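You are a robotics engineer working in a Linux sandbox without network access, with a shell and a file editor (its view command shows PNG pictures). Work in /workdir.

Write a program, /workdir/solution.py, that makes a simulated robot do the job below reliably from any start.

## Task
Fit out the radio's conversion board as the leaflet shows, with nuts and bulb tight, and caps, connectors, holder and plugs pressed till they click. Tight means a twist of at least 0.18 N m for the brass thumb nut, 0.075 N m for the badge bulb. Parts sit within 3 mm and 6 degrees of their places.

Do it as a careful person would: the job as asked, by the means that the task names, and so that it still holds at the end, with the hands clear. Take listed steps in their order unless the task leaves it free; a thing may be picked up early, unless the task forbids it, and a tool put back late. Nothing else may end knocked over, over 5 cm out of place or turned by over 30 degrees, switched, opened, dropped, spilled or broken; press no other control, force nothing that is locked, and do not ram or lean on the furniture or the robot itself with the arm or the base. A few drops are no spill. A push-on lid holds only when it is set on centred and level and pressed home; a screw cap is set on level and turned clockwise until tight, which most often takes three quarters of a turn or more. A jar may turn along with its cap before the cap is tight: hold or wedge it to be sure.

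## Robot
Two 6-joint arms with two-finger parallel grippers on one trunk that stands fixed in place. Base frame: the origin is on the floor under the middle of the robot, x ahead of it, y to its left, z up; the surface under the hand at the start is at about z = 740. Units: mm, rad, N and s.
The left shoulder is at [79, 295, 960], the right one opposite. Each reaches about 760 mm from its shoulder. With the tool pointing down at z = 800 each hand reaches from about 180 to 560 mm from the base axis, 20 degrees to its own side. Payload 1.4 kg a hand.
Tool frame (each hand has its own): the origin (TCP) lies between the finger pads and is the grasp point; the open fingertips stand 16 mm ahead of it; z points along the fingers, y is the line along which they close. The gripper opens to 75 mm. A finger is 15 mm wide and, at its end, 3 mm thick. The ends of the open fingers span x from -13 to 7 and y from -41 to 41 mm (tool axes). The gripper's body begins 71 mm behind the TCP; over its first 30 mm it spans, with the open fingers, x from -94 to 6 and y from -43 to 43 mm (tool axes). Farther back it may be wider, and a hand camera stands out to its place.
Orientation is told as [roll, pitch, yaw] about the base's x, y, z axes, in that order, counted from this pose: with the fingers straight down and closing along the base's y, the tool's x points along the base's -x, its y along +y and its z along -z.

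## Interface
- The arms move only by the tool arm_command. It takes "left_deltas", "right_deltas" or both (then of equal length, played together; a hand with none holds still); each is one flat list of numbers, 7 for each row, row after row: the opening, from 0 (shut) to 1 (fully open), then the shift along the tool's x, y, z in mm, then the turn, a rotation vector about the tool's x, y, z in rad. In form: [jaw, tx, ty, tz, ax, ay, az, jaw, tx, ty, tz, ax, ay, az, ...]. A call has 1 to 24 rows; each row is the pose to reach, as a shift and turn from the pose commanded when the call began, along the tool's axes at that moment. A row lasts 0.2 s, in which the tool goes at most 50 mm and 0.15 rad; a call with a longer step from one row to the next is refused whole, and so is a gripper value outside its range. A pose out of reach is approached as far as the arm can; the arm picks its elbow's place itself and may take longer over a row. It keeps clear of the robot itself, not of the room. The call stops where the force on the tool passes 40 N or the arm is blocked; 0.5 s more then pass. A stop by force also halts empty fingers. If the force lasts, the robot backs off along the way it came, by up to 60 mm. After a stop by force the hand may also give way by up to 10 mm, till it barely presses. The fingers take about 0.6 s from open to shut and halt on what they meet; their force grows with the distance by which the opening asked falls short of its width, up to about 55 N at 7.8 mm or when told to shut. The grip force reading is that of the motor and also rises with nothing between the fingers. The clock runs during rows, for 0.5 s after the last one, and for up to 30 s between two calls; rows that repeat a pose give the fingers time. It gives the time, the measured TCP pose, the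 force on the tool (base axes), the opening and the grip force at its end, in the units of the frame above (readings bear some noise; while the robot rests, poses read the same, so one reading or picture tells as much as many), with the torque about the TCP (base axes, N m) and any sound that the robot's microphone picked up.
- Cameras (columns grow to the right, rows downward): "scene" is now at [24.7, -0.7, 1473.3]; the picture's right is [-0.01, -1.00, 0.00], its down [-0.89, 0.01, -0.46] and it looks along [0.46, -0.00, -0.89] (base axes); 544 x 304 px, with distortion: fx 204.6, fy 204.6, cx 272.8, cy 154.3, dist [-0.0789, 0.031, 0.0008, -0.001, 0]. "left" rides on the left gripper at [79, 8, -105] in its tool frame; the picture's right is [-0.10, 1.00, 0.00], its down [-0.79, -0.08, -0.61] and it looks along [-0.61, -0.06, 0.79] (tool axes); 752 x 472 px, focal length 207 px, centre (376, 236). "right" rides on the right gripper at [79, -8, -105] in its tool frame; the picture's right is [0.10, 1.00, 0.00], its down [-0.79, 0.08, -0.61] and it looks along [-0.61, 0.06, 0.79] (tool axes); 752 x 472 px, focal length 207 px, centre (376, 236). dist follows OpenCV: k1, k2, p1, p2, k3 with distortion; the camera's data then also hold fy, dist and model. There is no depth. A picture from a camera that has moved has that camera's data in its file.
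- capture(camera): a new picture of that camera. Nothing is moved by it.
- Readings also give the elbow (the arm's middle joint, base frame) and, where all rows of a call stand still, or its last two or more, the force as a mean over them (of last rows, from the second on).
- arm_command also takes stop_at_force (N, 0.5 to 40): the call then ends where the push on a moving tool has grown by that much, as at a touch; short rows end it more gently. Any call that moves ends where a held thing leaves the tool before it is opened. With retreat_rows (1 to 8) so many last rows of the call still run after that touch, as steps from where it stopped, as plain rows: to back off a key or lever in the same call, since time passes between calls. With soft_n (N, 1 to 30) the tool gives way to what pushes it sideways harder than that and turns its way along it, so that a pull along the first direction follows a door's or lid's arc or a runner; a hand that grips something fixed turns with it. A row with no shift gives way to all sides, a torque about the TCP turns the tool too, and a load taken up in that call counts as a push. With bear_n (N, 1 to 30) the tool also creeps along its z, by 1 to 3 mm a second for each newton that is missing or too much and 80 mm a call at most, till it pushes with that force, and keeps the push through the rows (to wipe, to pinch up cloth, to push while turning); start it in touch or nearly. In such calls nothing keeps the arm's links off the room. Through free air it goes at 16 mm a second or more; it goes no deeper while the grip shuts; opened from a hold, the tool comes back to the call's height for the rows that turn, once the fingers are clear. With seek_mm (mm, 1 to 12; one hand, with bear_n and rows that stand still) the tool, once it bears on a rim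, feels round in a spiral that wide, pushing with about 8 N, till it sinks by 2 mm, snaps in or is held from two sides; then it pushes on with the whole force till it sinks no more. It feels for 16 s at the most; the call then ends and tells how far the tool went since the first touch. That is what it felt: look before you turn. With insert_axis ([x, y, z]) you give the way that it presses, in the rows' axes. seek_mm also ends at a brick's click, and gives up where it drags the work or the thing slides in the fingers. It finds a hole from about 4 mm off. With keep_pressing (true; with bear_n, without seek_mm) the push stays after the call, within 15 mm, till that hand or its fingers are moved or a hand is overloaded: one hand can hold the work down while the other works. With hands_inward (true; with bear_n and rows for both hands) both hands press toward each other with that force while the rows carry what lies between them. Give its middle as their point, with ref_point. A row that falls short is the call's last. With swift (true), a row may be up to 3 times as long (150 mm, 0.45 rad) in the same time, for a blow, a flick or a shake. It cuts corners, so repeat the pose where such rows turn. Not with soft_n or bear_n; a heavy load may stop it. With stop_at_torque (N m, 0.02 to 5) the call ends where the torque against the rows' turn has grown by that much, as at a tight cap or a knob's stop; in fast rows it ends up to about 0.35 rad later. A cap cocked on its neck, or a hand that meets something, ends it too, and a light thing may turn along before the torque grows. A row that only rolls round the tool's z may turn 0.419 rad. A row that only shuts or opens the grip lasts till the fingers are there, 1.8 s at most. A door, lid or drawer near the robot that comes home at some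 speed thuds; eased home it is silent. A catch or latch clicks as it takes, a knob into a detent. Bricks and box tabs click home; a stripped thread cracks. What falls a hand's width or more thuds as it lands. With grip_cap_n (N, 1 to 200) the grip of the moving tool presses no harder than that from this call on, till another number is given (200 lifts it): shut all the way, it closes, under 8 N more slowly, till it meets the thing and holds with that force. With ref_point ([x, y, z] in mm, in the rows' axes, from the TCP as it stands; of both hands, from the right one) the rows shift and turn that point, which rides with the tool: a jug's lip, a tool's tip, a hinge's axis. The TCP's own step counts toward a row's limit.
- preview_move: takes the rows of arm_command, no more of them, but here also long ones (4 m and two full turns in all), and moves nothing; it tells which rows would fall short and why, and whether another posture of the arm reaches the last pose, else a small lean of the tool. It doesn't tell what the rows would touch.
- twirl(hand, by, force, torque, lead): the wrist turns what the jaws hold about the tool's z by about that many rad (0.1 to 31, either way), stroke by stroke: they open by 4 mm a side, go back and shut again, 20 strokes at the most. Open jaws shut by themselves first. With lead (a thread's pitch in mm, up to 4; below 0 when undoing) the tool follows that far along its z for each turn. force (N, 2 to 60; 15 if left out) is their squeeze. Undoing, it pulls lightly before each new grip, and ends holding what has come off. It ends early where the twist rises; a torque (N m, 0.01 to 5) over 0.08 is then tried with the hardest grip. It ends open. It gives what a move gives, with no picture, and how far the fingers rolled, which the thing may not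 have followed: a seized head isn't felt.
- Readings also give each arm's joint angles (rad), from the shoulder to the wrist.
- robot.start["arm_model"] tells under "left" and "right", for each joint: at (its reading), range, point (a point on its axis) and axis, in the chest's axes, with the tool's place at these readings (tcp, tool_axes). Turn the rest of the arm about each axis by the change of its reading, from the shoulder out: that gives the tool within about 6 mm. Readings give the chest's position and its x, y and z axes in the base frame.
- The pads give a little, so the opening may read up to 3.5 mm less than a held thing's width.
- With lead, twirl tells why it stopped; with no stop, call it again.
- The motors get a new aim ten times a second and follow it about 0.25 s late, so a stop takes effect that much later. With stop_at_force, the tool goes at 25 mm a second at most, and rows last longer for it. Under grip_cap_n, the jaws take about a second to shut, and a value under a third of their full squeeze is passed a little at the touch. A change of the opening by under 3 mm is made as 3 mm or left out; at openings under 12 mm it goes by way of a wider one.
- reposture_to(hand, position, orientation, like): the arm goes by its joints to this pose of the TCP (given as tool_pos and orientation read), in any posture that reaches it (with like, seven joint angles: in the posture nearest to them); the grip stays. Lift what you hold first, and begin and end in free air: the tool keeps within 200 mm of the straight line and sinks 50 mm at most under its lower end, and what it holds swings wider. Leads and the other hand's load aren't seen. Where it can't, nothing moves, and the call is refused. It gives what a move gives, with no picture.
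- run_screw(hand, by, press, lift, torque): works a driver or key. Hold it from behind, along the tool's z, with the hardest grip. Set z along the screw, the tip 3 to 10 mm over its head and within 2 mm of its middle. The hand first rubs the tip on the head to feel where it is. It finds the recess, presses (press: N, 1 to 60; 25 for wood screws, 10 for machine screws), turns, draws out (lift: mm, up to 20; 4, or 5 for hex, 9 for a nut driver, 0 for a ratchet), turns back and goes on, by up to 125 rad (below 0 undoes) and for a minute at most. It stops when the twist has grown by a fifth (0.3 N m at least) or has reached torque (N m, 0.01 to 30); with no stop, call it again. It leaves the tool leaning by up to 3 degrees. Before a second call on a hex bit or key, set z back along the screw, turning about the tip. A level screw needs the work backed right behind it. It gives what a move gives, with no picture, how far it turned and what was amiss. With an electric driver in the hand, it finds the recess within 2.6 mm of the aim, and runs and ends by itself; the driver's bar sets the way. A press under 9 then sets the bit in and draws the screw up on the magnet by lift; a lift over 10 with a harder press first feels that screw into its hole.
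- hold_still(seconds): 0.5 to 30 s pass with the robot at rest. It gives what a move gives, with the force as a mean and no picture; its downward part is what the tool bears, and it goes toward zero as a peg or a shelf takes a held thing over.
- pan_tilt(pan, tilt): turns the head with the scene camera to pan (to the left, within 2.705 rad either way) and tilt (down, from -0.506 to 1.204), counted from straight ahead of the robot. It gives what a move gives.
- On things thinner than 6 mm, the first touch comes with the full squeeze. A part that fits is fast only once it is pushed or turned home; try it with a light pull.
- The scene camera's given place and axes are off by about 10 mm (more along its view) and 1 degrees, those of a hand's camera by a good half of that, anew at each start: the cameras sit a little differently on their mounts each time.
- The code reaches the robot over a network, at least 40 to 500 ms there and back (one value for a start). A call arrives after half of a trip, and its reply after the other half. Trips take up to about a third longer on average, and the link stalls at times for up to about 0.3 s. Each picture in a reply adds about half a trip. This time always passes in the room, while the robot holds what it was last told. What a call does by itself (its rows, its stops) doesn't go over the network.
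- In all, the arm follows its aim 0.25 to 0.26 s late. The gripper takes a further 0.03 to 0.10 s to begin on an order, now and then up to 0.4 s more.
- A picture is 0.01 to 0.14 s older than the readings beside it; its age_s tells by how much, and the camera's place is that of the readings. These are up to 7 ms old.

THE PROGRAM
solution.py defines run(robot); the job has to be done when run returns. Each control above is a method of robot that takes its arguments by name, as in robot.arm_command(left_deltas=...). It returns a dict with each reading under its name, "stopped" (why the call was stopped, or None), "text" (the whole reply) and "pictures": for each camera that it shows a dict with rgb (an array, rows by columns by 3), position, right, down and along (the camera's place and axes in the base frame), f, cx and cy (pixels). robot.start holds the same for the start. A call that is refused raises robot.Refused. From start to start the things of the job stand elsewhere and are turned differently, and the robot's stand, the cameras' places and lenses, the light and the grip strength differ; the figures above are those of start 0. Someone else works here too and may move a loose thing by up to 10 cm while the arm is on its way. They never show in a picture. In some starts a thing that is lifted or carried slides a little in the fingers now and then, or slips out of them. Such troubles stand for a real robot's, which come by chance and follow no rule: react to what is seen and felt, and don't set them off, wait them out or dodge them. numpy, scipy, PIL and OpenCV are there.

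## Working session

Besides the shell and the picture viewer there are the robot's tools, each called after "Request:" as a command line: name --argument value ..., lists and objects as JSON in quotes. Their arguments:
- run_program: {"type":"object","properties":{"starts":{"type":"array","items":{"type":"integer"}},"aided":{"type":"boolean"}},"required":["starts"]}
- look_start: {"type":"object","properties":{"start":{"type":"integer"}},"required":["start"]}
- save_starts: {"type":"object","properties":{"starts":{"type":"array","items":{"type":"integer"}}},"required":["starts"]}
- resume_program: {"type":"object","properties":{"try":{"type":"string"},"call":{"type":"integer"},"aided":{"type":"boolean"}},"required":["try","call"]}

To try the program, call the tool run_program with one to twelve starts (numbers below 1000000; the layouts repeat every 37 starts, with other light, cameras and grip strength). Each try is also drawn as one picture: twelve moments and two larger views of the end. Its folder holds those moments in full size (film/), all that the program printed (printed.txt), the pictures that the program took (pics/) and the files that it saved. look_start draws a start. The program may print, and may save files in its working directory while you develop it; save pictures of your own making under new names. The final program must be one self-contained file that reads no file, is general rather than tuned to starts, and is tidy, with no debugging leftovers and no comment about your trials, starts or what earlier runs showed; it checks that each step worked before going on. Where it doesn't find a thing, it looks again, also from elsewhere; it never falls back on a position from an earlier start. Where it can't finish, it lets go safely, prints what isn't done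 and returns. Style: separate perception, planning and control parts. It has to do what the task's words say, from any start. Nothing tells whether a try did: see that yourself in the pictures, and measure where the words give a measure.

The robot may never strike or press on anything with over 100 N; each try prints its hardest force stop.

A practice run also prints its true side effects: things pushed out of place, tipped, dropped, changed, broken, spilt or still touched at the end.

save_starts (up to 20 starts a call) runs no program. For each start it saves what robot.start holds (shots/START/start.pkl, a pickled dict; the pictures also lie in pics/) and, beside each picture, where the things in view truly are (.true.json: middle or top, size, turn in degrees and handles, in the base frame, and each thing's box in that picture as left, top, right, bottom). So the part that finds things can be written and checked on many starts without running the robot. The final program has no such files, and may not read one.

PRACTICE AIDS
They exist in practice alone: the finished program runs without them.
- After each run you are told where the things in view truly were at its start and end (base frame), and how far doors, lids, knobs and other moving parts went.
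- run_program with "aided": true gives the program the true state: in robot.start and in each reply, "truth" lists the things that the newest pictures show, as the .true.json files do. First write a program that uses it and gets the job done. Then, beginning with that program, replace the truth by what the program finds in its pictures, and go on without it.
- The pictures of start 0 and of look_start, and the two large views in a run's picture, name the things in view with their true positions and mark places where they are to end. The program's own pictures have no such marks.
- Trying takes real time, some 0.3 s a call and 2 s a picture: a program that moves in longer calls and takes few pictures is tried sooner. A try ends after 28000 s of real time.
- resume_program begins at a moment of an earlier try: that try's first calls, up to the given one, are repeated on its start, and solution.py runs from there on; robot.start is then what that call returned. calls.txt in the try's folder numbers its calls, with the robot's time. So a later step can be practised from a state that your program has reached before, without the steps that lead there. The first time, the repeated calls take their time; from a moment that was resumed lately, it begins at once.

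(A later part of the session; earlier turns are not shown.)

View /workdir/v/a.png

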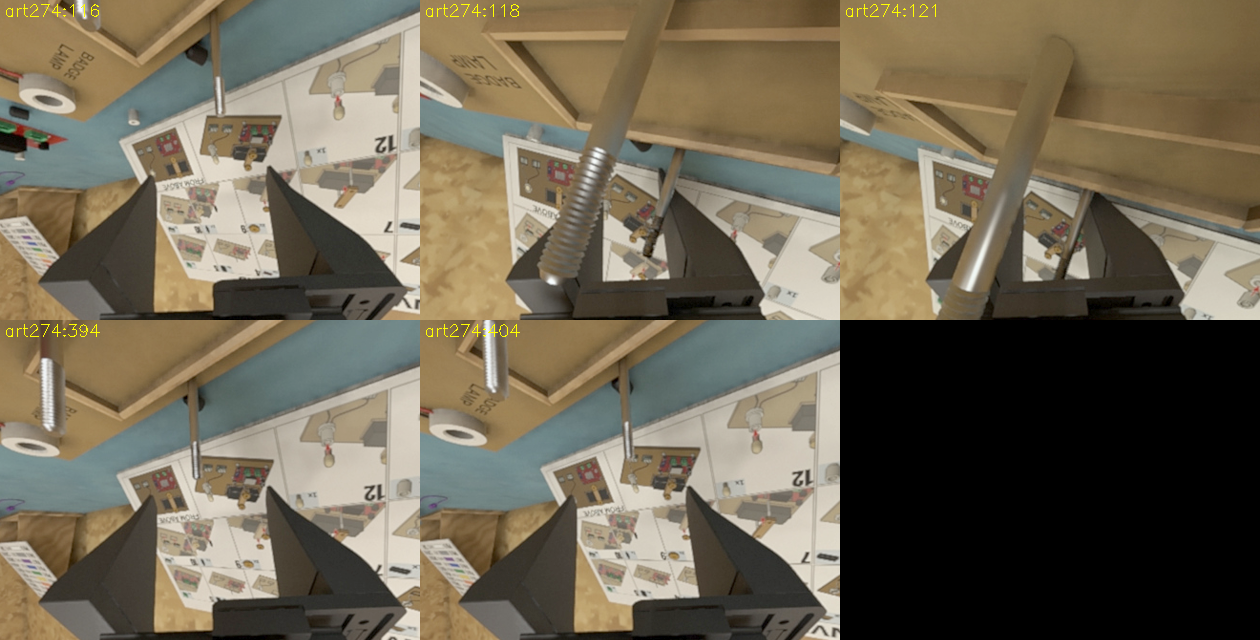

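```bash
cd /workdir; cat src/f_planning.py
```

```text
# ======================================================================================
# Planning
# ======================================================================================

class Trouble(Exception):
    """A step did not go as planned; it may be tried again."""
    tool = None     # the tool pose that is to blame, if the hand did not get there


YAWS, TILTS = np.arange(24) * 15 * DEG, np.arange(-60, 71, 5) * DEG
PICK_PLAY, RELEASE_PLAY, STROKE_PLAY = 14.0, 7.0, 10.0  # how much wider than the part the fingers open
STROKE_STEP = 7.5 * DEG
BEST_TILT = -8 * DEG    # the camera sees little of a place when it is tilted down toward the bench


@dataclass
class Grasps:
    """All ways to hold a kind: the tool's pose in the part's frame, width and cost."""
    tool: np.ndarray
    width: np.ndarray
    cost: np.ndarray


@cache
def distance_to(kind):
    """A function that looks up how far points in a kind's frame are from it."""
    step, low = max(kind.radius / 60, 0.8), kind.low - 15
    last = np.ceil((kind.high + 15 - low) / step).astype(int)
    grid = low + step * np.moveaxis(np.indices(last + 1), 0, -1)
    field = reduce(np.minimum, (s.distance(grid) for s in kind.solids if s.bulky))

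    def distance(points):
        cells = np.moveaxis((points - low) / step, -1, 0)
        inside = np.array([c.clip(0, n) for c, n in zip(cells, last)])
        return ndimage.map_coordinates(field, inside, order=1) + step * norm(cells - inside, axis=0)

    return distance


def room_round(kind, tools, balls):
    """For each tool pose in a part's frame, how far its balls stay from the part."""
    return (distance_to(kind)(apply(tools, balls[:, :3])) - balls[:, 3]).min(-1)


@cache
def grasps_of(kind):
    found = []
    for grip in kind.grips:
        balls = gripper_balls(grip.width + RELEASE_PLAY)
        for depth in np.arange(grip.depth, 14.1, 2)[:3]:
            for yaw in (np.array([0, 180]) + 90 * (grip.axis == "x")) * DEG:
                R = tool_axes(yaw, np.arange(-180, 180, 5) * DEG)
                tools = pose(R, grip.point - depth * R[:, :, 2])
                cost = grip.cost + 0.04 * (depth - grip.depth)
                found += [(tool, grip.width, cost) for tool in tools[room_round(kind, tools, balls) > 1]]
    return Grasps(*map(np.array, zip(*found)))


def in_line(kind, M, tool, gap):
    """The pose into which the fingers have turned a part that lay at M, going by their gap."""
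    for grip in kind.grips:
        axis, closing = M[:3, "xy".index(grip.axis)], tool[:3, 1]
        if not kind.turns and abs(M[2, 2]) > 0.7:
            axis = unit(closing * (1, 1, 0))
        if abs(grip.width - gap) < 4 and abs(axis[2]) < 0.5:
            turn = Rotation.align_vectors(closing * np.sign(axis @ closing), axis)[0].as_rotvec()
            return twist(np.r_[0, 0, 0, turn], apply(tool, (0, 0, 10))) @ M
    return M


def spins(kind, M):
    """The poses in which a thing is the same as at M."""
    turns = kind.turns or (len(YAWS) if abs(M[2, 2]) > 0.7 else 1)
    return M @ pose(rot("z", np.arange(turns) * 2 * np.pi / turns))


def leans_of(kind):
    """Poses, from its place, in which a part may be let go there: level or leaning on an edge."""
    angles = np.arange(-kind.lean, kind.lean + 0.01, 5 * DEG)
    edges = np.outer(-np.sign(angles.round(3)), (0, kind.high[1] - 3, 0))
    R = rot("x", angles)
    return pose(R, edges * (1 - 0.45 * abs(angles))[:, None] - (R @ edges[..., None])[..., 0])


def aligned(kind, M, like):
    """Of the poses in which a thing is the same as at M, the one next to `like`."""
    R = M[:3, :3].T @ like[:3, :3]
    spin = np.arctan2(R[1, 0] - R[0, 1], R[0, 0] + R[1, 1])
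    if kind.turns:
        spin = np.round(spin * kind.turns / (2 * np.pi)) * 2 * np.pi / kind.turns
    return M @ pose(rot("z", spin))


def tilt_of(R):
    return np.arctan2(-R[..., 2, 0], -R[..., 2, 2])


def lowest(tools, balls):
    return (tools[..., 2, :3] @ balls[:, :3].T - balls[:, 3]).min(-1) + tools[..., 2, 3]


def line(A, B, step=12.0):
    """Poses on the straight way from A to B, without A."""
    move = untwist(B @ inv(A), A[:3, 3])
    n = int(max(norm(move[:3]), 200 * norm(move[3:])) / step) + 1
    return np.array([twist(move * (i + 1) / n, A[:3, 3]) @ A for i in range(n)])


def through(corners):
    """Poses on the straight ways from corner to corner."""
    return np.vstack([line(A, B) for A, B in zip(corners, corners[1:])])


@dataclass
class Leg:
    """One pick and place; `start` and `end` are poses of the part."""
    arm: Arm
    start: np.ndarray
    grasp: np.ndarray           # the tool's pose in the part's frame
    gap: float                  # of the open fingers
    width: float = None         # of the part between them; None if that will show only then
    end: np.ndarray = None
    lean: np.ndarray = None     # if the end is the part's place: its pose there when it is let go
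    trailing: bool = False      # whether the part's cord lay stretched out behind it


class RimSearch:
    """Where an opening lies from where it was seen, given the spots at which it was missed."""
    SPOTS = np.mgrid[-6:6.1:0.5, -6:6.1:0.5].reshape(2, -1).T

    def __init__(self, capture, doubt):
        self.capture, self.aim = capture, np.zeros(2)
        self.odds = (1 + (self.SPOTS @ inv(1.5 * doubt + 0.8 * np.eye(2)) * self.SPOTS).sum(1) / 6) ** -4

    def _catches(self, at):
        return np.exp(-(norm(self.SPOTS - at, axis=-1) / self.capture) ** 3)

    def missed(self, at):
        self.odds *= 1 - 0.85 * self._catches(at)
        self.aim = self.SPOTS[(self._catches(self.SPOTS[:, None]) @ self.odds).argmax()]


class Planner:
    """Finds grasps, regrasps, viewpoints and paths in a scene."""
    FAR = 20.0                      # clearances are not told apart beyond this
    HOISTED = (0.15, 1.35, 1.4)     # shoulder, elbow and wrist with the hand raised high

    def __init__(self, scene):
        self.scene, self.arms = scene, list(scene.arms.values())
        self.dice, self.setbacks = np.random.default_rng(0), []     # tool poses at which a step failed
        self.reserved = []      # kinds that count as standing on the board
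        self.overlooked = []    # parts that count as gone
        self.booked = {}        # parts, and the poses in which room is kept for them on the mat

    def blur(self, shape):
        """Noise for costs, so that a way which has failed is not taken again and again."""
        return 0.15 * len(self.setbacks) * self.dice.random(shape)

    # ---- what the arms can do

    def clearance(self, tools, balls, but=()):
        """For each tool pose, how far the balls that it carries stay from all things."""
        x, y, z = centres = (tools[:, :3, :3] @ balls[:, :3].T + tools[:, :3, 3:]).swapaxes(0, 1).astype("f4")
        body = np.minimum(np.maximum(x - TRUNK_FRONT, z - TRUNK_TOP),
                          np.hypot(x - shoulder(1)[0], abs(y) - shoulder(1)[1]) - SHOULDER_RADIUS)
        room = np.minimum(0.6 * (np.minimum(body, self.scene.wall - x) - balls[:, 3]).min(1), self.FAR)
        top = np.where(x > self.scene.leaflet.pose[0, 3] - 80, LEAFLET.high[2], 105)
        which, ball = np.nonzero(z - balls[:, 3] < TABLE + top + self.FAR)
        points, radii = centres[:, which, ball], balls[ball, 3].astype("f4")
        obstacles = [(t.kind, t.pose) for t in self.scene.things if t not in [*but, *self.overlooked] and not t.held]
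        for kind, M in obstacles + [(kind, self.scene.board.pose) for kind in self.reserved]:
            corners, close = apply(M, kind.corners), np.arange(len(radii))
            for k in (1, 0, 2):
                beyond = abs(points[k, close] - (corners[:, k].min() + corners[:, k].max()) / 2)
                close = close[beyond - radii[close] < np.ptp(corners[:, k]) / 2 + self.FAR]
            local = apply(inv(M), points[:, close].T)
            np.minimum.at(room, which[close], distance_to(kind)(local) - radii[close])
        return room

    def costs(self, tools, gap, lift=0.0, but=(), margin=1.5, floor=TABLE + 1.0, spare=0.03):
        """How awkward each tool pose is for either arm; infinite where it cannot be taken."""
        balls = gripper_balls(gap)
        room = np.array([np.minimum(arm.reach(tools)[1], arm.reach(shifted(tools, lift * UP))[1])
                         for arm in self.arms])
        usable = (room.max(0) > spare) & (lowest(tools, balls) > floor)
        free = np.zeros(len(tools))
        free[usable] = self.clearance(tools[usable], balls, but)
        cost = 0.6 * np.exp(-np.maximum(free - margin, 0) / 2.5)
        cost = cost + 0.4 * np.exp(-np.maximum(room, -0.1) / 0.1) + 1.5 * np.exp(-np.maximum(room, 0) / 0.035)
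        for M in self.setbacks:
            cost += np.exp(-(((tools - M)[:, :3] / (0.7, 0.7, 0.7, 60)) ** 2).sum((1, 2)))
        return np.where((room > spare) & usable & (free > margin), cost, np.inf)

    def can_take(self, arm, tool, width, thing):
        """Whether the arm reaches a pose with the thing, and its fingers have room there."""
        balls = gripper_balls(width)
        return (arm.reach(tool)[1] > -0.05 and lowest(tool, balls) > TABLE - 8
                and self.clearance(tool[None], balls, [thing])[0] > -3)

    def hemmed_in(self, thing, fittings):
        """Whether a part can hardly be taken, or will be harder to take with the fittings in place."""
        grasps, loose = grasps_of(thing.kind), [t for t in self.scene.parts if t.loose]
        tools = (spins(thing.kind, squared(thing))[:, None] @ grasps.tool).reshape(-1, 4, 4)
        tools = tools[(abs(tools[:, 2, 1]) < 0.1) & (abs(tilt_of(tools)) < 61 * DEG)]
        costs = []
        for self.reserved in (fittings, self.reserved):
            cost = self.costs(tools, grasps.width.min() + PICK_PLAY, 30, loose, 5) + 0.5 * tilt_of(tools) ** 2
            costs.append(cost.min(initial=np.inf))
        return not costs[0] < costs[1] + 0.3

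    # ---- getting a part from where it lies to its place

    def _holds(self, thing, tools, extra, play, lift, tilt_cost):
        """Of tool poses by choice and grasp: for each arm and grasp the least cost and its choice."""
        grasps = grasps_of(thing.kind)
        cost = np.full((2,) + tools.shape[:2], np.inf)
        level = (abs(tools[..., 2, 1]) < 0.36) & (abs(tilt_of(tools)) < TILTS[-1])
        for width in set(grasps.width):
            some = level & (grasps.width == width)
            cost[:, some] = np.maximum(*[self.costs(tools[some], width + p, lift, [thing]) for p in (0, play)])
        steep = np.maximum(abs(tilt_of(tools)) - 35 * DEG, 0) / (15 * DEG)
        cost += tilt_cost * (((tilt_of(tools) - BEST_TILT) / (45 * DEG)) ** 2 + 2 * steep ** 2) + extra
        return cost.min(1), cost.argmin(1)

    def _room_on_mat(self, thing):
        """For each cell of the mat, how far it is from anything but the thing."""
        scene, gone = self.scene, [thing, *self.overlooked]
        bare = reduce(np.logical_or, [scene.footprint(t.kind, t.pose, 10) for t in gone if t.loose], scene.mat.copy())
        for other in scene.things:
            if other not in gone:
                bare &= ~scene.footprint(other.kind, other.pose, 3)
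            if other not in gone and other in self.booked:
                bare &= ~scene.footprint(other.kind, self.booked[other], 25)
        bare &= abs(scene.CELLS[..., 1] - scene.board.pose[1, 3]) < 440
        bare &= (scene.CELLS[..., 0] > TRUNK_FRONT + 60) | (abs(scene.CELLS[..., 1]) > 200)
        if thing.kind is PLUG:
            root, outward = scene.cord_root
            cords = scene.CELLS - root[:2]
            bare &= (norm(cords, axis=-1) < CORD_LENGTH) & (norm(cords, axis=-1) > 40) & (cords @ outward[:2] > 0)
        elif thing.kind in AFTER_SUPPLY:
            bare &= ~scene.footprint(CORD_ARCH, scene.board.pose, 30)
        return ndimage.distance_transform_edt(np.pad(bare, 1))[1:-1, 1:-1] * scene.CELL

    def _room_at(self, room, xy):
        cells = (xy - self.scene.CELLS[0, 0]) / self.scene.CELL
        return ndimage.map_coordinates(room, np.moveaxis(cells, -1, 0), order=1)

    def _crowding_ahead(self, thing, points, ways):
        """How little room the mat offers on the ways that lead from the points."""
        spots = points[..., :2] + np.multiply.outer((70, 110, 150), unit(ways[..., :2]))
        return np.exp(-self._room_at(self._room_on_mat(thing), spots) / 25).sum(0)

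    def _free_spots(self, thing, axes):
        """Spots on the bare mat, and by spot, axes and yaw the cost of laying the thing there."""
        scene, kind, room = self.scene, thing.kind, self._room_on_mat(thing)
        near = np.min([norm(scene.CELLS - shoulder(arm.side)[:2], axis=-1) for arm in self.arms], axis=0) < 660
        spots, left = [], room * near
        while left.max() > min((kind.high - kind.low)[:2]) / 2 + 14:
            spots.append(scene.CELLS[np.unravel_index(left.argmax(), left.shape)])
            left[norm(scene.CELLS - spots[-1], axis=-1) < 45] = 0
        spots = np.reshape(spots, (-1, 2))
        poses = kind.resting(rot("z", YAWS) @ axes[:, None], (0, 0))
        gaps = self._room_at(room, spots[:, None, None, None] + apply(poses, kind.hull)[..., :2]).min(-1)
        return spots, np.where(gaps > 9, np.exp(-gaps / 8), np.inf) + self._cord_cost(kind, spots, poses)

    def _cord_cost(self, kind, spots, poses):
        """By spot and pose: the supply should neither come down on its plug nor trail it across
        the board, the plug should hold the cord stretched out, and other parts keep out of its lane."""
        scene = self.scene
        if kind in AFTER_SUPPLY and CORD_ARCH not in self.reserved:
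            gaps = scene.off_lane(spots[:, None, None, None] + apply(poses, kind.hull)[..., :2]).min(-1)
            return 1.5 * np.exp(-np.maximum(gaps, 0) / 12)
        if kind is SUPPLY:
            trail = scene.last_seen(PLUG)[:2, 3] - spots[:, None, None] - apply(poses, CORD_ROOT)[..., :2]
            ways = np.linspace(scene.last_seen(SUPPLY)[:3, 3], spots @ np.eye(2, 3), 5)[1:]
            return (1.5 * np.maximum((unit(trail) * poses[..., :2, 0]).sum(-1) + 0.1, 0)
                    + 0.8 * scene.on_board(ways).any(0)[:, None, None])
        if kind is not PLUG:
            return 0.0
        root = scene.cord_root[0][:2]
        cords = root + np.linspace(0, 1, 15)[:, None, None] * (spots - root)
        cost = np.maximum(170 - norm(spots - root, axis=1), 0) / 200 * bool(scene.loose(NUT))
        for part in scene.loose(BAR) + scene.loose(NUT):
            cost += np.exp(-np.maximum(norm(cords - part.middle[:2], axis=-1).min(0) - part.kind.radius, 0) / 25)
        return cost[:, None, None] + 0.8 * (1 + (unit(spots - root)[:, None, None] * poses[..., :2, 2]).sum(-1))

    def has_room_for(self, thing):
        return np.isfinite(self._free_spots(thing, thing.pose[None, :3, :3])[1]).any()

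    @staticmethod
    def _layings(thing):
        """Axes in which a part may be let go on the mat, with the rest that it then takes and the risk.
< truncated lines 293-384 >
... the best pinch with the tool's axes among R."""
        kind, start, width = thing.kind, squared(thing), min(grip.width for grip in thing.kind.grips)
        ideal = np.array([pose(R, apply(start, grip.point) - grip.depth * R[:, :, 2]) for grip in kind.grips])
        shallow = -(13 - kind.grips[0].depth) * R[:, :, 2]
        short = -np.clip(kind.radius / 4, 3.5, 12) * R[:, :, 2] * (1, 1, 0)
        tools = np.array([shifted(ideal, by) for by in (0, shallow, shallow + short)])
        some = np.max([arm.reach(tools)[1] for arm in self.arms], axis=0) > -0.03
        some[some] = room_round(kind, inv(start) @ tools[some], gripper_balls(FULL_GAP)[::12]) > 1
        tools, ideal = tools[some], np.broadcast_to(ideal, tools.shape)[some]
        best = np.inf, None
        for gap in np.linspace(width + PICK_PLAY, FULL_GAP, 5):
            balls = gripper_balls(gap)
            lift = TABLE + np.maximum(1.2 - 3 * abs(tools[:, 2, 1]) - lowest(tools, gripper_balls(width)),
                                      -5 - lowest(tools, balls))
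            lifted = shifted(tools, np.outer(np.clip(lift, 0, 5), UP))
            room = room_round(kind, inv(start) @ lifted, balls)
            bite = distance_to(kind)(apply(inv(start) @ lifted, PAD_POINTS)).min(1)
            good = (room > 1) & (lift < 5.2) & (bite < 0.65 * distance_to(kind)(np.array([kind.grips[0].point])))
            fits = lifted[good]
            cost = (self.costs(fits, gap, 25, [thing], -2, TABLE - 5.5, -0.03) + 2 * np.exp(-room[good] / 3) + gap / 100
                    + 0.3 * tilt_of(fits) ** 2 + 4 * fits[:, 2, 1] ** 2 + self.blur((2, len(fits)))
                    + 0.03 * norm(fits - ideal[good], axis=(1, 2)) + 0.3 * np.maximum(bite[good] + 5, 0)
                    + bool(kind.turns) * kind.radius / 15 * (1 - abs(fits[:, :3, 1] @ start[:3, :3]).max(1)))
            if cost.min(initial=np.inf) < best[0]:
                a, k = np.unravel_index(cost.argmin(), cost.shape)
                best = cost.min(), Leg(self.arms[a], start, inv(start) @ fits[k], gap)
        return best

    def by_its_edge(self, thing, tipping):
        """A leg that takes the supply by its upper edge into the open. If `tipping`, it is left
        leaning so far that it falls on its next face."""
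        kind, start = thing.kind, squared(thing)
        width, height = (kind.high - kind.low)[[1, 2] if abs(start[2, 2]) > 0.7 else [2, 1]]
        yaws = np.arctan2(start[1, 0], start[0, 0]) + np.array([[0], [np.pi]])
        grasps = inv(start) @ pose(tool_axes(yaws, np.array([-20, 0, 20]) * DEG).reshape(-1, 3, 3),
                                   thing.middle + 12 * start[:3, 0] + (height / 2 + 3) * UP)
        angles = np.array([np.arctan2(width, height) + 16 * DEG, np.pi / 2]) * tipping
        leaning, fallen = start[:3, :3] @ rot("x", angles if start[2, 1] < 0 else -angles)
        spots, crowding = self._free_spots(thing, fallen[None])
        crowding += 8 * np.exp(-self._room_at(self._room_on_mat(thing), spots) / 50)[:, None, None]
        ends = kind.resting(rot("z", YAWS) @ leaning, spots[:, None]).reshape(-1, 1, 4, 4)
        cost = self.costs((ends @ grasps).reshape(-1, 4, 4), width + PICK_PLAY, 30, [thing], 3, TABLE - 3)
        cost = (cost.reshape(2, len(ends), len(grasps)) + crowding.reshape(-1, 1)
                + self._crowding_ahead(thing, apply(ends, CORD_ROOT), -ends[..., :3, 0])
                + norm((ends - start)[..., :2, :] * (1, 0, 0, 0.003), axis=(-1, -2))
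                + self.costs(start @ grasps, width + PICK_PLAY, 30, [thing])[:, None])
        if np.isinf(cost.min(initial=np.inf)):
            return self.haul(thing)
        a, k, g = np.unravel_index((cost + self.blur(cost.shape)).argmin(), cost.shape)
        return Leg(self.arms[a], start, grasps[g], width + PICK_PLAY, width, ends[k, 0])

    def taut(self, arm, plug, balls):
        """A pose of the hand that holds the plug in which the cord runs straight out of the supply,
        which has room to slide after it."""
        root, outward = self.scene.cord_root
        rises = np.array([15, 35, 55])[:, None] * DEG
        ways = (np.cos(rises) * (rot("z", np.arange(-120, 121, 15) * DEG) @ outward)[:, None] + np.sin(rises) * UP)
        ways, turned = ways.reshape(-1, 1, 3), pose(rot("z", YAWS) @ plug.pose[:3, :3])
        plugs = shifted(turned, root + CORD_LENGTH * ways - apply(turned, PLUG.middle))
        tools = (plugs @ inv(plug.local)).reshape(-1, 4, 4)
        cost = self._crowding_ahead(plug, root, ways) - 3 * ways @ outward + 0.5 * (plugs[..., :3, 2] * ways).sum(-1)
        cost = cost.ravel() + 0.15 * norm(arm.reach(tools)[0] - arm.q, axis=1) + self.blur(len(tools))
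        cost[(arm.reach(tools)[1] < 0.03) | (self.clearance(tools, balls) < 15)
             | (abs(tools[:, 1, 3] - self.scene.board.pose[1, 3]) > 480)] = np.inf
        return arm.pose if np.isinf(cost.min()) else tools[cost.argmin()]

    def drag(self, thing):
        """An arm, and the poses between which the back of a shut finger draws a far part nearer;
        None where there is no room for that."""
        R = tool_axes(np.arange(-60, 61, 5)[:, None] * DEG, np.arange(50, 66, 2.5) * DEG).reshape(-1, 3, 3)
        R = (R @ rot("z", np.array([[-90], [90]]) * DEG)).reshape(-1, 3, 3)
        outward, corners = unit(R[:, :, 2] * (1, 1, 0)), apply(thing.pose, thing.kind.corners) - thing.middle
        height, shares = corners[:, 2].max() - 5, np.linspace(0.2, 1, 6)[:, None]
        beyond = (corners[corners[:, 2] > height] @ outward.T).max(0) + 9
        tips = thing.middle + height * UP + (shares * beyond)[..., None] * outward
        firsts = pose(R, tips - R @ (0.5, 0, FINGER[0, 0]))
        for way in (45, 30, 18):
            ends = [M.reshape(-1, 4, 4) for M in (firsts, shifted(firsts, -way * outward))]
            cost = np.maximum(*[self.costs(tools, 0, 25, [thing], 0.8, TABLE + 2, -0.01) for tools in ends])
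            cost += (-2 * R[:, 2, 2] - 3 * shares).ravel() + self.blur(cost.shape)
            a, k = np.unravel_index(cost.argmin(), cost.shape)
            if np.isfinite(cost[a, k]):
                return self.arms[a], ends[0][k], ends[1][k]
        return None

    def resting_place(self, thing, leg):
        """Where a held part can be laid within easy reach: as it lay, or else as it is held.
        At worst it goes back where it came from."""
        start, arm, axes = leg.start, leg.arm, np.array([leg.start, thing.pose])[:, :3, :3]
        spots, crowding = self._free_spots(thing, axes)
        crowding[:, 1] += 5
        ends = thing.kind.resting(rot("z", YAWS) @ axes[:, None], spots[:, None, None]).reshape(-1, 4, 4)
        cost = self.costs(ends @ leg.grasp, leg.width + PICK_PLAY, 30, [thing], 3, TABLE - 6)[self.arms.index(arm)]
        cost += np.maximum(norm(ends[:, :2, 3] - shoulder(arm.side)[:2], axis=1) - 430, 0) / 150
        cost -= 0.5 * (thing.kind is SUPPLY) * ends[:, :3, 0] @ self.scene.board.pose[:3, 0]
        cost -= 1.5 * (thing.kind is PLUG) * ends[:, :3, 2] @ start[:3, 2]     # or the cord winds round a finger
        cost += 2 * crowding.ravel() + norm(ends[:, :3, 3] - start[:3, 3], axis=1) / 1000 + self.blur(cost.shape)
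        return start if np.isinf(cost.min(initial=np.inf)) else ends[cost.argmin()]

    # ---- working on a part that is in its place

    def stroke(self, thing, seat):
        """An arm, the tool's poses in the seat's frame for one clockwise stroke, and the width."""
        grasps = grasps_of(thing.kind)
        tilts = tilt_of(grasps.tool)
        some = np.flatnonzero((abs(tilts) < 61 * DEG) & (grasps.tool[:, 1, 1] > 0.9))
        tools = pose(rot("z", -np.arange(0, 2 * np.pi - 0.01, STROKE_STEP)))[:, None] @ grasps.tool[some]
        width = grasps.width[0]
        cost = np.maximum(*[self.costs(seat @ tools.reshape(-1, 4, 4), width + play, 12, [thing])
                            for play in (0, STROKE_PLAY)]).reshape((2,) + tools.shape[:2])
        own = grasps.cost[some] + 0.5 * tilts[some] ** 2 + self.blur((2, 1, len(some)))
        best = np.inf, None
        for steps in (18, 15, 12, 9, 7, 5, 3, 2):
            total = sum(np.roll(cost, -k, 1) for k in range(steps + 1)) / (steps + 1) + own + 8 / steps
            a, first, g = np.unravel_index(total.argmin(), total.shape)
            if total[a, first, g] < best[0]:
                best = total[a, first, g], (self.arms[a], np.roll(tools[:, g], -first, 0)[:steps + 1], width)
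        if best[1] is None:
            raise Trouble(f"no way to turn the {thing.kind.name}")
        return best[1]

    def poke(self, thing, seat):
        """An arm, the tool's pose in the seat's frame with its shut fingers on top of the part,
        and the point of the tool that touches."""
        R = tool_axes(YAWS[:, None], TILTS).reshape(-1, 3, 3)
        tips = np.array([(FINGER_FRONT, 0, FINGER[0, 0]), (FINGER[0, 1], 0, FINGER[0, 0])])
        points = np.exp(-(R[:, 2] @ tips.T)) @ tips / np.exp(-(R[:, 2] @ tips.T)).sum(1, keepdims=True)
        tools = pose(R, thing.kind.high[2] * UP - (R @ points[..., None])[..., 0])
        cost = self.costs(seat @ tools, 0, 30, [thing]) + tilt_of(R) ** 2 + self.blur((2, len(R)))
        a, k = np.unravel_index(cost.argmin(), cost.shape)
        if np.isinf(cost[a, k]):
            raise Trouble(f"no way to press on the {thing.kind.name}")
        return self.arms[a], tools[k], points[k]

    # ---- looking and travelling

    def viewpoint(self, point, distance, arm=None, sight=-UP):
        """An arm and a tool pose from which its camera sees the point along about `sight`."""
        rays = unit(np.array([(x, 0, 1) for x in (-0.3, -0.1, 0.05)]))
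        R = tool_axes(YAWS[:, None], np.arange(-20, 51, 10) * DEG).reshape(-1, 1, 3, 3)
        reaches = np.array([1, 1.15, 1.35, 1.7, 2.2])[:, None, None]
        looks = (R @ rays[..., None])[..., 0] + 0 * reaches[..., None]
        tools = pose(R, point - looks * distance * reaches[..., None] - R @ CAMERA_AT).reshape(-1, 4, 4)
        cost = self.costs(tools, FULL_GAP, margin=12, floor=TABLE + 25)
        cost += (1.5 * np.log(reaches) + 1.5 * (1 - looks @ sight) + 0.15 * (rays[:, 0] + 0.3)).ravel()
        cost += self.blur(cost.shape)
        for row, other in zip(cost, self.arms):
            row += 0.06 * norm(other.reach(tools)[0] - other.q, axis=1) + (np.inf if arm not in (None, other) else 0)
        sights = apply(tools, CAMERA_AT) - point
        bodies = [t.body for t in self.scene.things if norm(t.middle - point) > 5]
        cost += 2.0 * (cast(point + 6 * UP, unit(sights), bodies)[0] < norm(sights, axis=1))
        a, k = np.unravel_index(cost.argmin(), cost.shape)
        if np.isinf(cost[a, k]):
            raise Trouble("there is no viewpoint")
        return self.arms[a], tools[k]

    @staticmethod
    def raised(arm, M, balls, level):
        """M lifted till all balls are over the level, and drawn into reach if need be."""
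        return arm.within_reach(shifted(M, max(level - lowest(M, balls), 0) * UP))

    def _way_up(self, arm, M, balls, level, back):
        """From M out from under the trunk's ledge, up to the level, and by at most `back`
        toward the front of the leaflet: the corners of that way."""
        x, _, z = apply(M, balls[:, :3]).T
        out = shifted(M, ((TRUNK_FRONT + 18 - x + balls[:, 3])[z < TRUNK_TOP].max(initial=0), 0, 0))
        top = self.raised(arm, out, balls, level)
        return M, out, top, shifted(top, (np.clip(self.scene.leaflet.pose[0, 3] - 40 - top[0, 3], -back, 0), 0, 0))

    def path(self, arm, target, balls):
        """Readings that lead the tool up, across over everything, and down to the target."""
        ends = np.array([arm.pose, target])
        tightest = min(self.clearance(ends, balls).min(), 8) - 1
        for back, level in product((0, 180), TABLE + np.array([45, 75, 110, 150, 200, 260])):
            up, down = ways = np.array([self._way_up(arm, M, balls, level, back) for M in ends])
            if arm.reach(ways[:, 2:])[1].min() < 0:
                continue
            q0, q1 = (arm.joints_for(way[-1]) for way in ways)
            across = np.linspace(q0, q1, int(abs(q1 - q0).max() / 0.03) + 2)[1:]
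            tools = np.array([arm.pose_at(q) for q in across])
            if (lowest(tools, balls).min() > TABLE + 40
                    and self.clearance(tools, balls).min() > (14 if level < TABLE + 150 else tightest)
                    and all(self.clearance(through(way[2:]), balls).min() > tightest - 2 for way in ways if back)):
                return [*map(arm.joints_for, through(up)), *across, *map(arm.joints_for, through(down[::-1]))]
        raise Trouble("no free path")

    def lead_in(self, arm, target, balls, supply, trailing):
        """Readings that take the supply to a spot from which its cord will trail behind it to
        the target, or None where it will anyway. Across the board the cord has to hang free."""
        here, there = supply.pose, target @ supply.local
        outward = -unit(there[:3, 0] * (1, 1, 0))
        crossing = (there[:3, 3] - here[:3, 3]) @ outward > 40 and self.scene.on_board((here + there)[:3, 3] / 2)
        straight = trailing and here[:3, 0] @ there[:3, 0] > 0.65 and not self.setbacks
        if not crossing and (straight or not self.scene.on_board(there[:3, 3])):
            return None
        heights = (250, 215, 180, 145) if crossing else (65, 80, 100)
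        angles, ranks = (a.ravel() for a in np.meshgrid(np.arange(-90, 91, 15) * DEG, range(len(heights))))
        root, ways = apply(there, CORD_ROOT), rot("z", angles) @ outward
        tools = shifted(target, 160 * ways - 35 * outward + np.outer(TABLE + np.take(heights, ranks) - root[2], UP))
        cords = root + np.array([110, 140, 170])[:, None, None] * ways
        cost = np.exp(-self._room_at(self._room_on_mat(supply), cords[..., :2]) / 15).sum(0) * crossing
        cost += 0.3 * angles ** 2 + 0.35 * ranks + 2 * self.blur(cost.shape)
        cost += 9 * (arm.reach(tools)[1] < 0.01) + 9 * (self.clearance(tools, balls) < 12)
        if cost.min() > 8:
            return None
        if not crossing:
            return self.path(arm, tools[cost.argmin()], balls)
        up = [*map(arm.joints_for, line(arm.pose, self.raised(arm, arm.pose, balls, TABLE + 110)))]
        down = arm.joints_for(tools[cost.argmin()])
        return [*up, *(np.r_[q[0], self.HOISTED, q[4:]] for q in (up[-1], down)), down]


def slant(kind, side):
    """A line of sight from one side that shows how high a part stands."""
    return unit(np.array([0.3, (0.4 + kind.high[2] / 100) * side, -1]))


def is_far(thing):
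    """Whether a part lies beyond where fingers can close on it safely."""
    return stretch_to(thing.middle) > 686


def squared(thing):
    """The pose of a thing with its small errors of lean taken out."""
    M = settled(thing.kind, thing.pose)
    return shifted(M, thing.middle - apply(M, thing.kind.middle))
```

```bash
cd /workdir; sed -n 290,388p src/f_planning.py
```

```text
    @staticmethod
    def _layings(thing):
        """Axes in which a part may be let go on the mat, with the rest that it then takes and the risk.
        One that has tumbled may have to stop over on a side."""
        kind = thing.kind
        usual = [R for R in kind.rests if R is kind.rests[0] or R is UPRIGHT]
        tumbled = all(angle_between(kind, thing.pose, M) > 30 * DEG for R in usual for M in pose(rot("z", YAWS) @ R))
        sides = [R for R in kind.rests[1:] if tumbled and abs(R[2, 2]) < 0.1]
        layings = [(R, k, 0.5 * (k >= len(usual))) for k, R in enumerate(usual + sides)]
        layings += [(R @ rot(grip.axis, share * kind.self_righting), k, 0.5 * share ** 2)
                    for k, R in enumerate(usual) for grip in kind.grips for share in (-1, -0.6, 0.6, 1)
                    if kind.self_righting and abs(R[2, "xy".index(grip.axis)]) < 0.5]
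        return len(usual + sides), *map(np.array, zip(*layings))

    def _stopovers(self, thing, axes):
        """Spots, and the cost of holding the part there by arm, spot, laying, yaw and grasp."""
        kind, grasps = thing.kind, grasps_of(thing.kind)
        spots, crowding = self._free_spots(thing, axes)
        tools = kind.resting(axes, (0, 0))[:, None] @ grasps.tool
        gap = grasps.width.max() + PICK_PLAY
        usable = ((abs(tools[..., 2, 1]) < 0.01) & (abs(tilt_of(tools)) < 61 * DEG)
                  & (lowest(tools, gripper_balls(gap)) > TABLE + 1))
        height = np.median(tools[usable][:, 2, 3])
        grid = pose(tool_axes(YAWS[:, None], TILTS), np.c_[spots, np.full(len(spots), height)][:, None, None])
        table = self.costs(grid.reshape(-1, 4, 4), gap, 30, [thing], min(3 + kind.radius / 4, 10), TABLE - 6, 0.08)
        table = table.reshape((2,) + grid.shape[:3]).astype("f4") + 0.1 * TILTS.astype("f4") ** 2
        yaw = np.round(np.arctan2(-tools[..., 0, 1], tools[..., 1, 1]) / YAWS[1]).astype(int)
        tilt = abs(tilt_of(tools)[..., None] - TILTS).argmin(-1)
        cost = table[:, :, (yaw[:, None] + np.arange(len(YAWS))[:, None]) % len(YAWS), tilt[:, None]]
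        return spots, cost + (np.where(usable, 0, np.inf)[:, None] + crowding[..., None]).astype("f4")

    def next_leg(self, thing, goal):
        """The first leg of the cheapest way to the goal, over regrasps on the mat if need be."""
        kind, grasps = thing.kind, grasps_of(thing.kind)
        starts, goals, leans = spins(kind, squared(thing)), spins(kind, goal), leans_of(kind)
        goals, leans = np.repeat(goals, len(leans), 0), np.tile(leans, (len(goals), 1, 1))
        pick, start = self._holds(thing, starts[:, None] @ grasps.tool, 0, PICK_PLAY, 30, 0.1)
        put, end = self._holds(thing, (goals @ leans)[:, None] @ grasps.tool, 3 * abs(leans[:, 2, 1:2]), RELEASE_PLAY,
                               kind.entry + kind.approach, kind.tilt_cost)
        if np.isinf(put.min()):
            raise Trouble(f"the place of the {kind.name} is out of reach")
        own = 1 + grasps.cost + self.blur(pick.shape)
        onward = put
        if np.isfinite(pick.min()) and (pick + own + put).min() > put.min() + 2.2:
            rests, axes, settles, risk = self._layings(thing)
            spots, stop = self._stopovers(thing, axes)
            for _ in range(3):
                value = (stop[:, :, :rests] + (own + onward).astype("f4")[:, None, None, None]).min((0, 4))
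                if not kind.turns:
                    upright = axes[:rests, 2, 2] > 0.9
                    value[:, upright] = value[:, upright].min(-1, keepdims=True)
                via = stop + (value[:, settles] + risk[:, None]).astype("f4")[..., None]
                onward = np.minimum(put, via.min((1, 2, 3), initial=np.inf))
        total = pick + own + onward
        a, g = np.unravel_index(total.argmin(), total.shape)
        if np.isinf(total[a, g]):
            return self.haul(thing)
        width = grasps.width[g]
        leg = Leg(self.arms[a], starts[start[a, g]], grasps.tool[g], width + PICK_PLAY, width, goals[end[a, g]])
        if put[a, g] <= onward[a, g]:
            leg.lean = leans[end[a, g]]
        else:
            spot, laying, yaw = np.unravel_index(via[a, ..., g].argmin(), via.shape[1:4])
            leg.end = kind.resting(rot("z", YAWS[yaw]) @ axes[laying], spots[spot])
        return leg

    def leg_with_room(self, thing, goal):
        """The next leg as if the smaller parts were gone, and those of them that lie where it ends."""
        small = [t for t in self.scene.parts if t.loose and t.kind.grips and t.kind.radius < thing.kind.radius]
        try:
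            self.overlooked = small
            leg = self.next_leg(thing, goal)
        finally:
            self.overlooked = []
        if leg.end is None:
            return leg, []
        self.booked[thing] = leg.end
        needed, hand = self.scene.footprint(thing.kind, leg.end, 12), gripper_balls(leg.gap)
        return leg, [t for t in small if (needed & self.scene.footprint(t.kind, t.pose, 0)).any()
                     or room_round(t.kind, inv(t.pose) @ np.array([leg.start, leg.end]) @ leg.grasp, hand).min() < 4]

    def haul(self, thing):
        """A leg that pinches a part at any angle at all, only to bring it within easy reach."""
        level = tool_axes(np.arange(0, 360, 5)[:, None] * DEG, np.r_[-40:34:10, 34:60:2] * DEG).reshape(-1, 3, 3)
        best = np.inf, None
        for lean in np.r_[0, 8, 16, 22:45:4] * DEG:
            if best[0] > 4 * np.sin(lean) ** 2 + 1.2:
                axes = (level @ rot("x", np.unique([-lean, lean]))[:, None]).reshape(-1, 3, 3)
                best = min(best, self._pinch(thing, axes), key=lambda pair: pair[0])
        if best[1] is None:
            raise Trouble(f"the {thing.kind.name} is out of reach")
        return best[1]

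    def _pinch(self, thing, R):
        """The cost and the leg of the best pinch with the tool's axes among R."""
        kind, start, width = thing.kind, squared(thing), min(grip.width for grip in thing.kind.grips)
        ideal = np.array([pose(R, apply(start, grip.point) - grip.depth * R[:, :, 2]) for grip in kind.grips])
        shallow = -(13 - kind.grips[0].depth) * R[:, :, 2]
        short = -np.clip(kind.radius / 4, 3.5, 12) * R[:, :, 2] * (1, 1, 0)
```

```bash
cd /workdir; cat src/g_control.py; cat dev/pk.py; ls runs | tail -15; ls runs/060_start274 | head -50
```

```text
# ======================================================================================
# Control: one hand
# ======================================================================================

class Hand:
    """Drives one arm so that its true tool, not its command, goes where it is sent."""
    STIFFNESS = np.array([370, 370, 370, 16, 16, 16]) * 1e3     # of the joints, N mm / rad
    ROW_SHIFT, ROW_TURN, ROWS = 42.0, 0.125, 22

    def __init__(self, robot, scene, arm):
        self.robot, self.scene, self.arm = robot, scene, arm
        self.aim, self.jaw, self.parked = self.told, 1.0, False
        self.held, self.leg = None, None
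        self.force, self.moment, self.clicks = np.zeros(3), np.zeros(3), 0

    @property
    def told(self):
        return chain(self.arm.side, self.arm.q)[0]

    @property
    def balls(self):
        own = gripper_balls(max(self.arm.gap, self.jaw * FULL_GAP))
        if self.held is None:
            return own
        points = apply(self.held.local, self.held.kind.hull)
        return np.vstack([own, np.c_[points, np.zeros(len(points))]])

    @property
    def parking(self):
        return pose(tool_axes(0.7 * self.arm.side, 0.12), (285, 480 * self.arm.side, 1000))

    @property
    def bears(self):
        """Whether the tool rests on something."""
        return self.force[2] > 7

    def grips(self, width):
        return self.jaw == 0 and max(width - 4.5, 4) < self.arm.gap < width + 1.5

    def _listen(self, reply):
        for sounds in re.findall("heard:(.*)", reply["text"]):
            self.clicks += len(re.findall("snap|click", sounds)) - sounds.count("pop")
        return reply

    def look(self):
        name = self.arm.name
        return self.scene.view_from(self.arm, self._listen(self.robot.capture(camera=name))["pictures"][name])

    def _send(self, aims, **options):
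        """One call, a row for each aim. Tells whether a torque that was waited for ended it."""
        arm, rows = self.arm, []
        for aim in aims:
            rows += [self.jaw, *untwist(inv(self.aim) @ aim)]
        try:
            reply = self._listen(self.robot.arm_command(**{arm.name + "_deltas": list(map(float, rows))}, **options))
        except self.robot.Refused as refusal:
            raise Trouble(f"move refused: {refusal}")
        self.force = np.array(reply.get(arm.name + "_mean force", reply[arm.name + "_force"]))
        self.moment = np.array(reply[arm.name + "_moment"])
        arm.moved_to(arm.told_pose(reply), self.force)
        arm.gap, self.parked = reply[arm.name + "_finger_gap"], False
        behind = "short by" in reply["text"] and norm((self.told - aims[-1])[:3, 3]) > 35 and not self.bears
        self.aim = self.told if reply["stopped"] or behind else aims[-1]
        if behind:
            raise Trouble("the arm falls short")
        if reply["stopped"] and "torque grew" not in reply["stopped"]:
            raise Trouble(f"move stopped: {reply['stopped']}")
        return bool(reply["stopped"])

    def follow(self, readings, pace=1.0, trust=0.6, **options):
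        """Runs through joint readings, easing in and out. The share `trust` of what the
        tool then falls short is made up for in all later moves."""
        readings = np.array([solve_joints(self.arm.side, self.aim)[0], *readings])
        tools = np.array([chain(self.arm.side, q)[0] for q in readings])
        steps = np.array([untwist(D) for D in inv(tools[:-1]) @ tools[1:]])
        rows = np.maximum(norm(steps[:, :3], axis=1) / self.ROW_SHIFT, norm(steps[:, 3:], axis=1) / self.ROW_TURN)
        along = np.r_[0, np.cumsum(np.maximum(rows, abs(np.diff(readings, axis=0)).max(1) / 0.2) + 1e-6)] / pace
        speeds = np.ones(int(along[-1] + 2.3) if along[-1] > 0.3 else 1)
        speeds[[0, -1]] = 0.5, 0.2
        at = np.cumsum(speeds) / speeds.sum() * along[-1]
        route = np.array([np.interp(at, along, joint) for joint in readings.T]).T
        for part in np.array_split(route, (len(route) - 1) // self.ROWS + 1):
            if self._send([chain(self.arm.side, q)[0] for q in part], **options):
                return True
        self.aim = self.aim @ twist(trust * (not self.bears) * untwist(inv(self.aim) @ self.told))
        return False

    def _pushing(self, q, push, point=(0, 0, 0)):
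        """The aim with which the soft joints, held at q, push down at a point of the tool frame."""
        tool, points, axes = chain(self.arm.side, q)
        return q + push * (np.cross(apply(tool, point) - points, -UP) * axes).sum(1) / self.STIFFNESS

    def trace(self, tools, pace, trust=0.0, push=0.0, **options):
        return self.follow([self._pushing(self.arm.joints_for(M), push) for M in tools], pace, trust, **options)

    def glide(self, target, pace=0.5, trust=0.6):
        """Takes the tool straight to the target."""
        self.trace(line(self.arm.pose, target), pace, trust)

    def rise(self, height, pace=0.4):
        """Lifts the tool, as straight as the arm's reach allows."""
        self.glide(self.arm.within_reach(shifted(self.arm.pose, height * UP)), pace)

    def withdraw(self, way):
        """Draws the open fingers back from a part, and up."""
        M = self.arm.pose
        self.glide(self.arm.within_reach(shifted(M, 16 * UP - way * M[:3, 2])), 0.4)

    def settle(self, target, point=(0, 0, 0), tolerance=1.1):
        """Comes down on the target, and hops till a point of the tool frame is within the
        tolerance. Always arriving from above keeps the joints' friction the same.
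        Where it rests on something, it aims a little higher."""
        for _ in range(4):
            if self.bears:
                target = shifted(target, 1.5 * UP)
            elif norm((apply(target, point) - apply(self.arm.pose, point)) * (1, 1, 0.7)) < tolerance:
                break
            self.trace([shifted(target, 5 * UP), target], 0.12, 0.6)

    def press(self, point, way, limit):
        """Pushes down at a point of the tool frame, harder and harder, till a click is heard
        or the tool has gone that way; then it eases off. True after a click."""
        q, clicks, floor = solve_joints(self.arm.side, self.aim)[0], self.clicks, self.arm.pose[2, 3] - way
        for push in np.arange(6, 2.2 * limit, 5):
            self._send([chain(self.arm.side, self._pushing(q, f, point))[0] for f in (push - 2.5, push, push, push)])
            if self.clicks > clicks or self.force[2] > limit or self.arm.pose[2, 3] < floor:
                break
        self.trace([self.arm.pose], 0.4)
        return self.clicks > clicks

    def open(self, gap):
        self.jaw = min(gap / FULL_GAP, 1.0)
        self._send([self.aim], grip_cap_n=200)

    def close(self, force):
        self.jaw = 0.0
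        self._send([self.aim] * 2, grip_cap_n=force)


import pickle,prog
KN={v.name:v for v in vars(prog).values() if isinstance(v,prog.Kind)}
class P(pickle.Pickler):
    def persistent_id(s,o): return o.name if isinstance(o,prog.Kind) else '#robot' if getattr(type(o),'IS_ROBOT',0) else None
def save(o,f):
    with open(f,'wb') as h: P(h).dump(o)
def load(f,robot=None):
    class U(pickle.Unpickler):
        def persistent_load(s,n): return robot if n=='#robot' else KN[n]
    job=U(open(f,'rb')).load()
    if hasattr(job,'planner'): job.planner.__dict__.setdefault('overlooked',[]); job.planner.__dict__.setdefault('booked',{})
    return job
058_start284
058_start285
059_start282
060_start260
060_start262
060_start272
060_start274
060_start286
060_start287
060_start288
060_start289
060_start290
060_start291
060_start293
060_start295
calls.txt
ck1032.pkl
ck1047.pkl
ck1138.pkl
ck1178.pkl
ck1219.pkl
ck1266.pkl
ck129.pkl
ck1292.pkl
ck1350.pkl
ck154.pkl
ck176.pkl
ck200.pkl
ck225.pkl
ck251.pkl
ck300.pkl
ck31.pkl
ck344.pkl
ck392.pkl
ck4.pkl
ck467.pkl
ck512.pkl
ck578.pkl
ck594.pkl
ck646.pkl
ck651.pkl
ck679.pkl
ck703.pkl
ck81.pkl
ck820.pkl
ck843.pkl
ck975.pkl
film.png
log.txt
printed.txt
solution.py
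st
sum.txt
```

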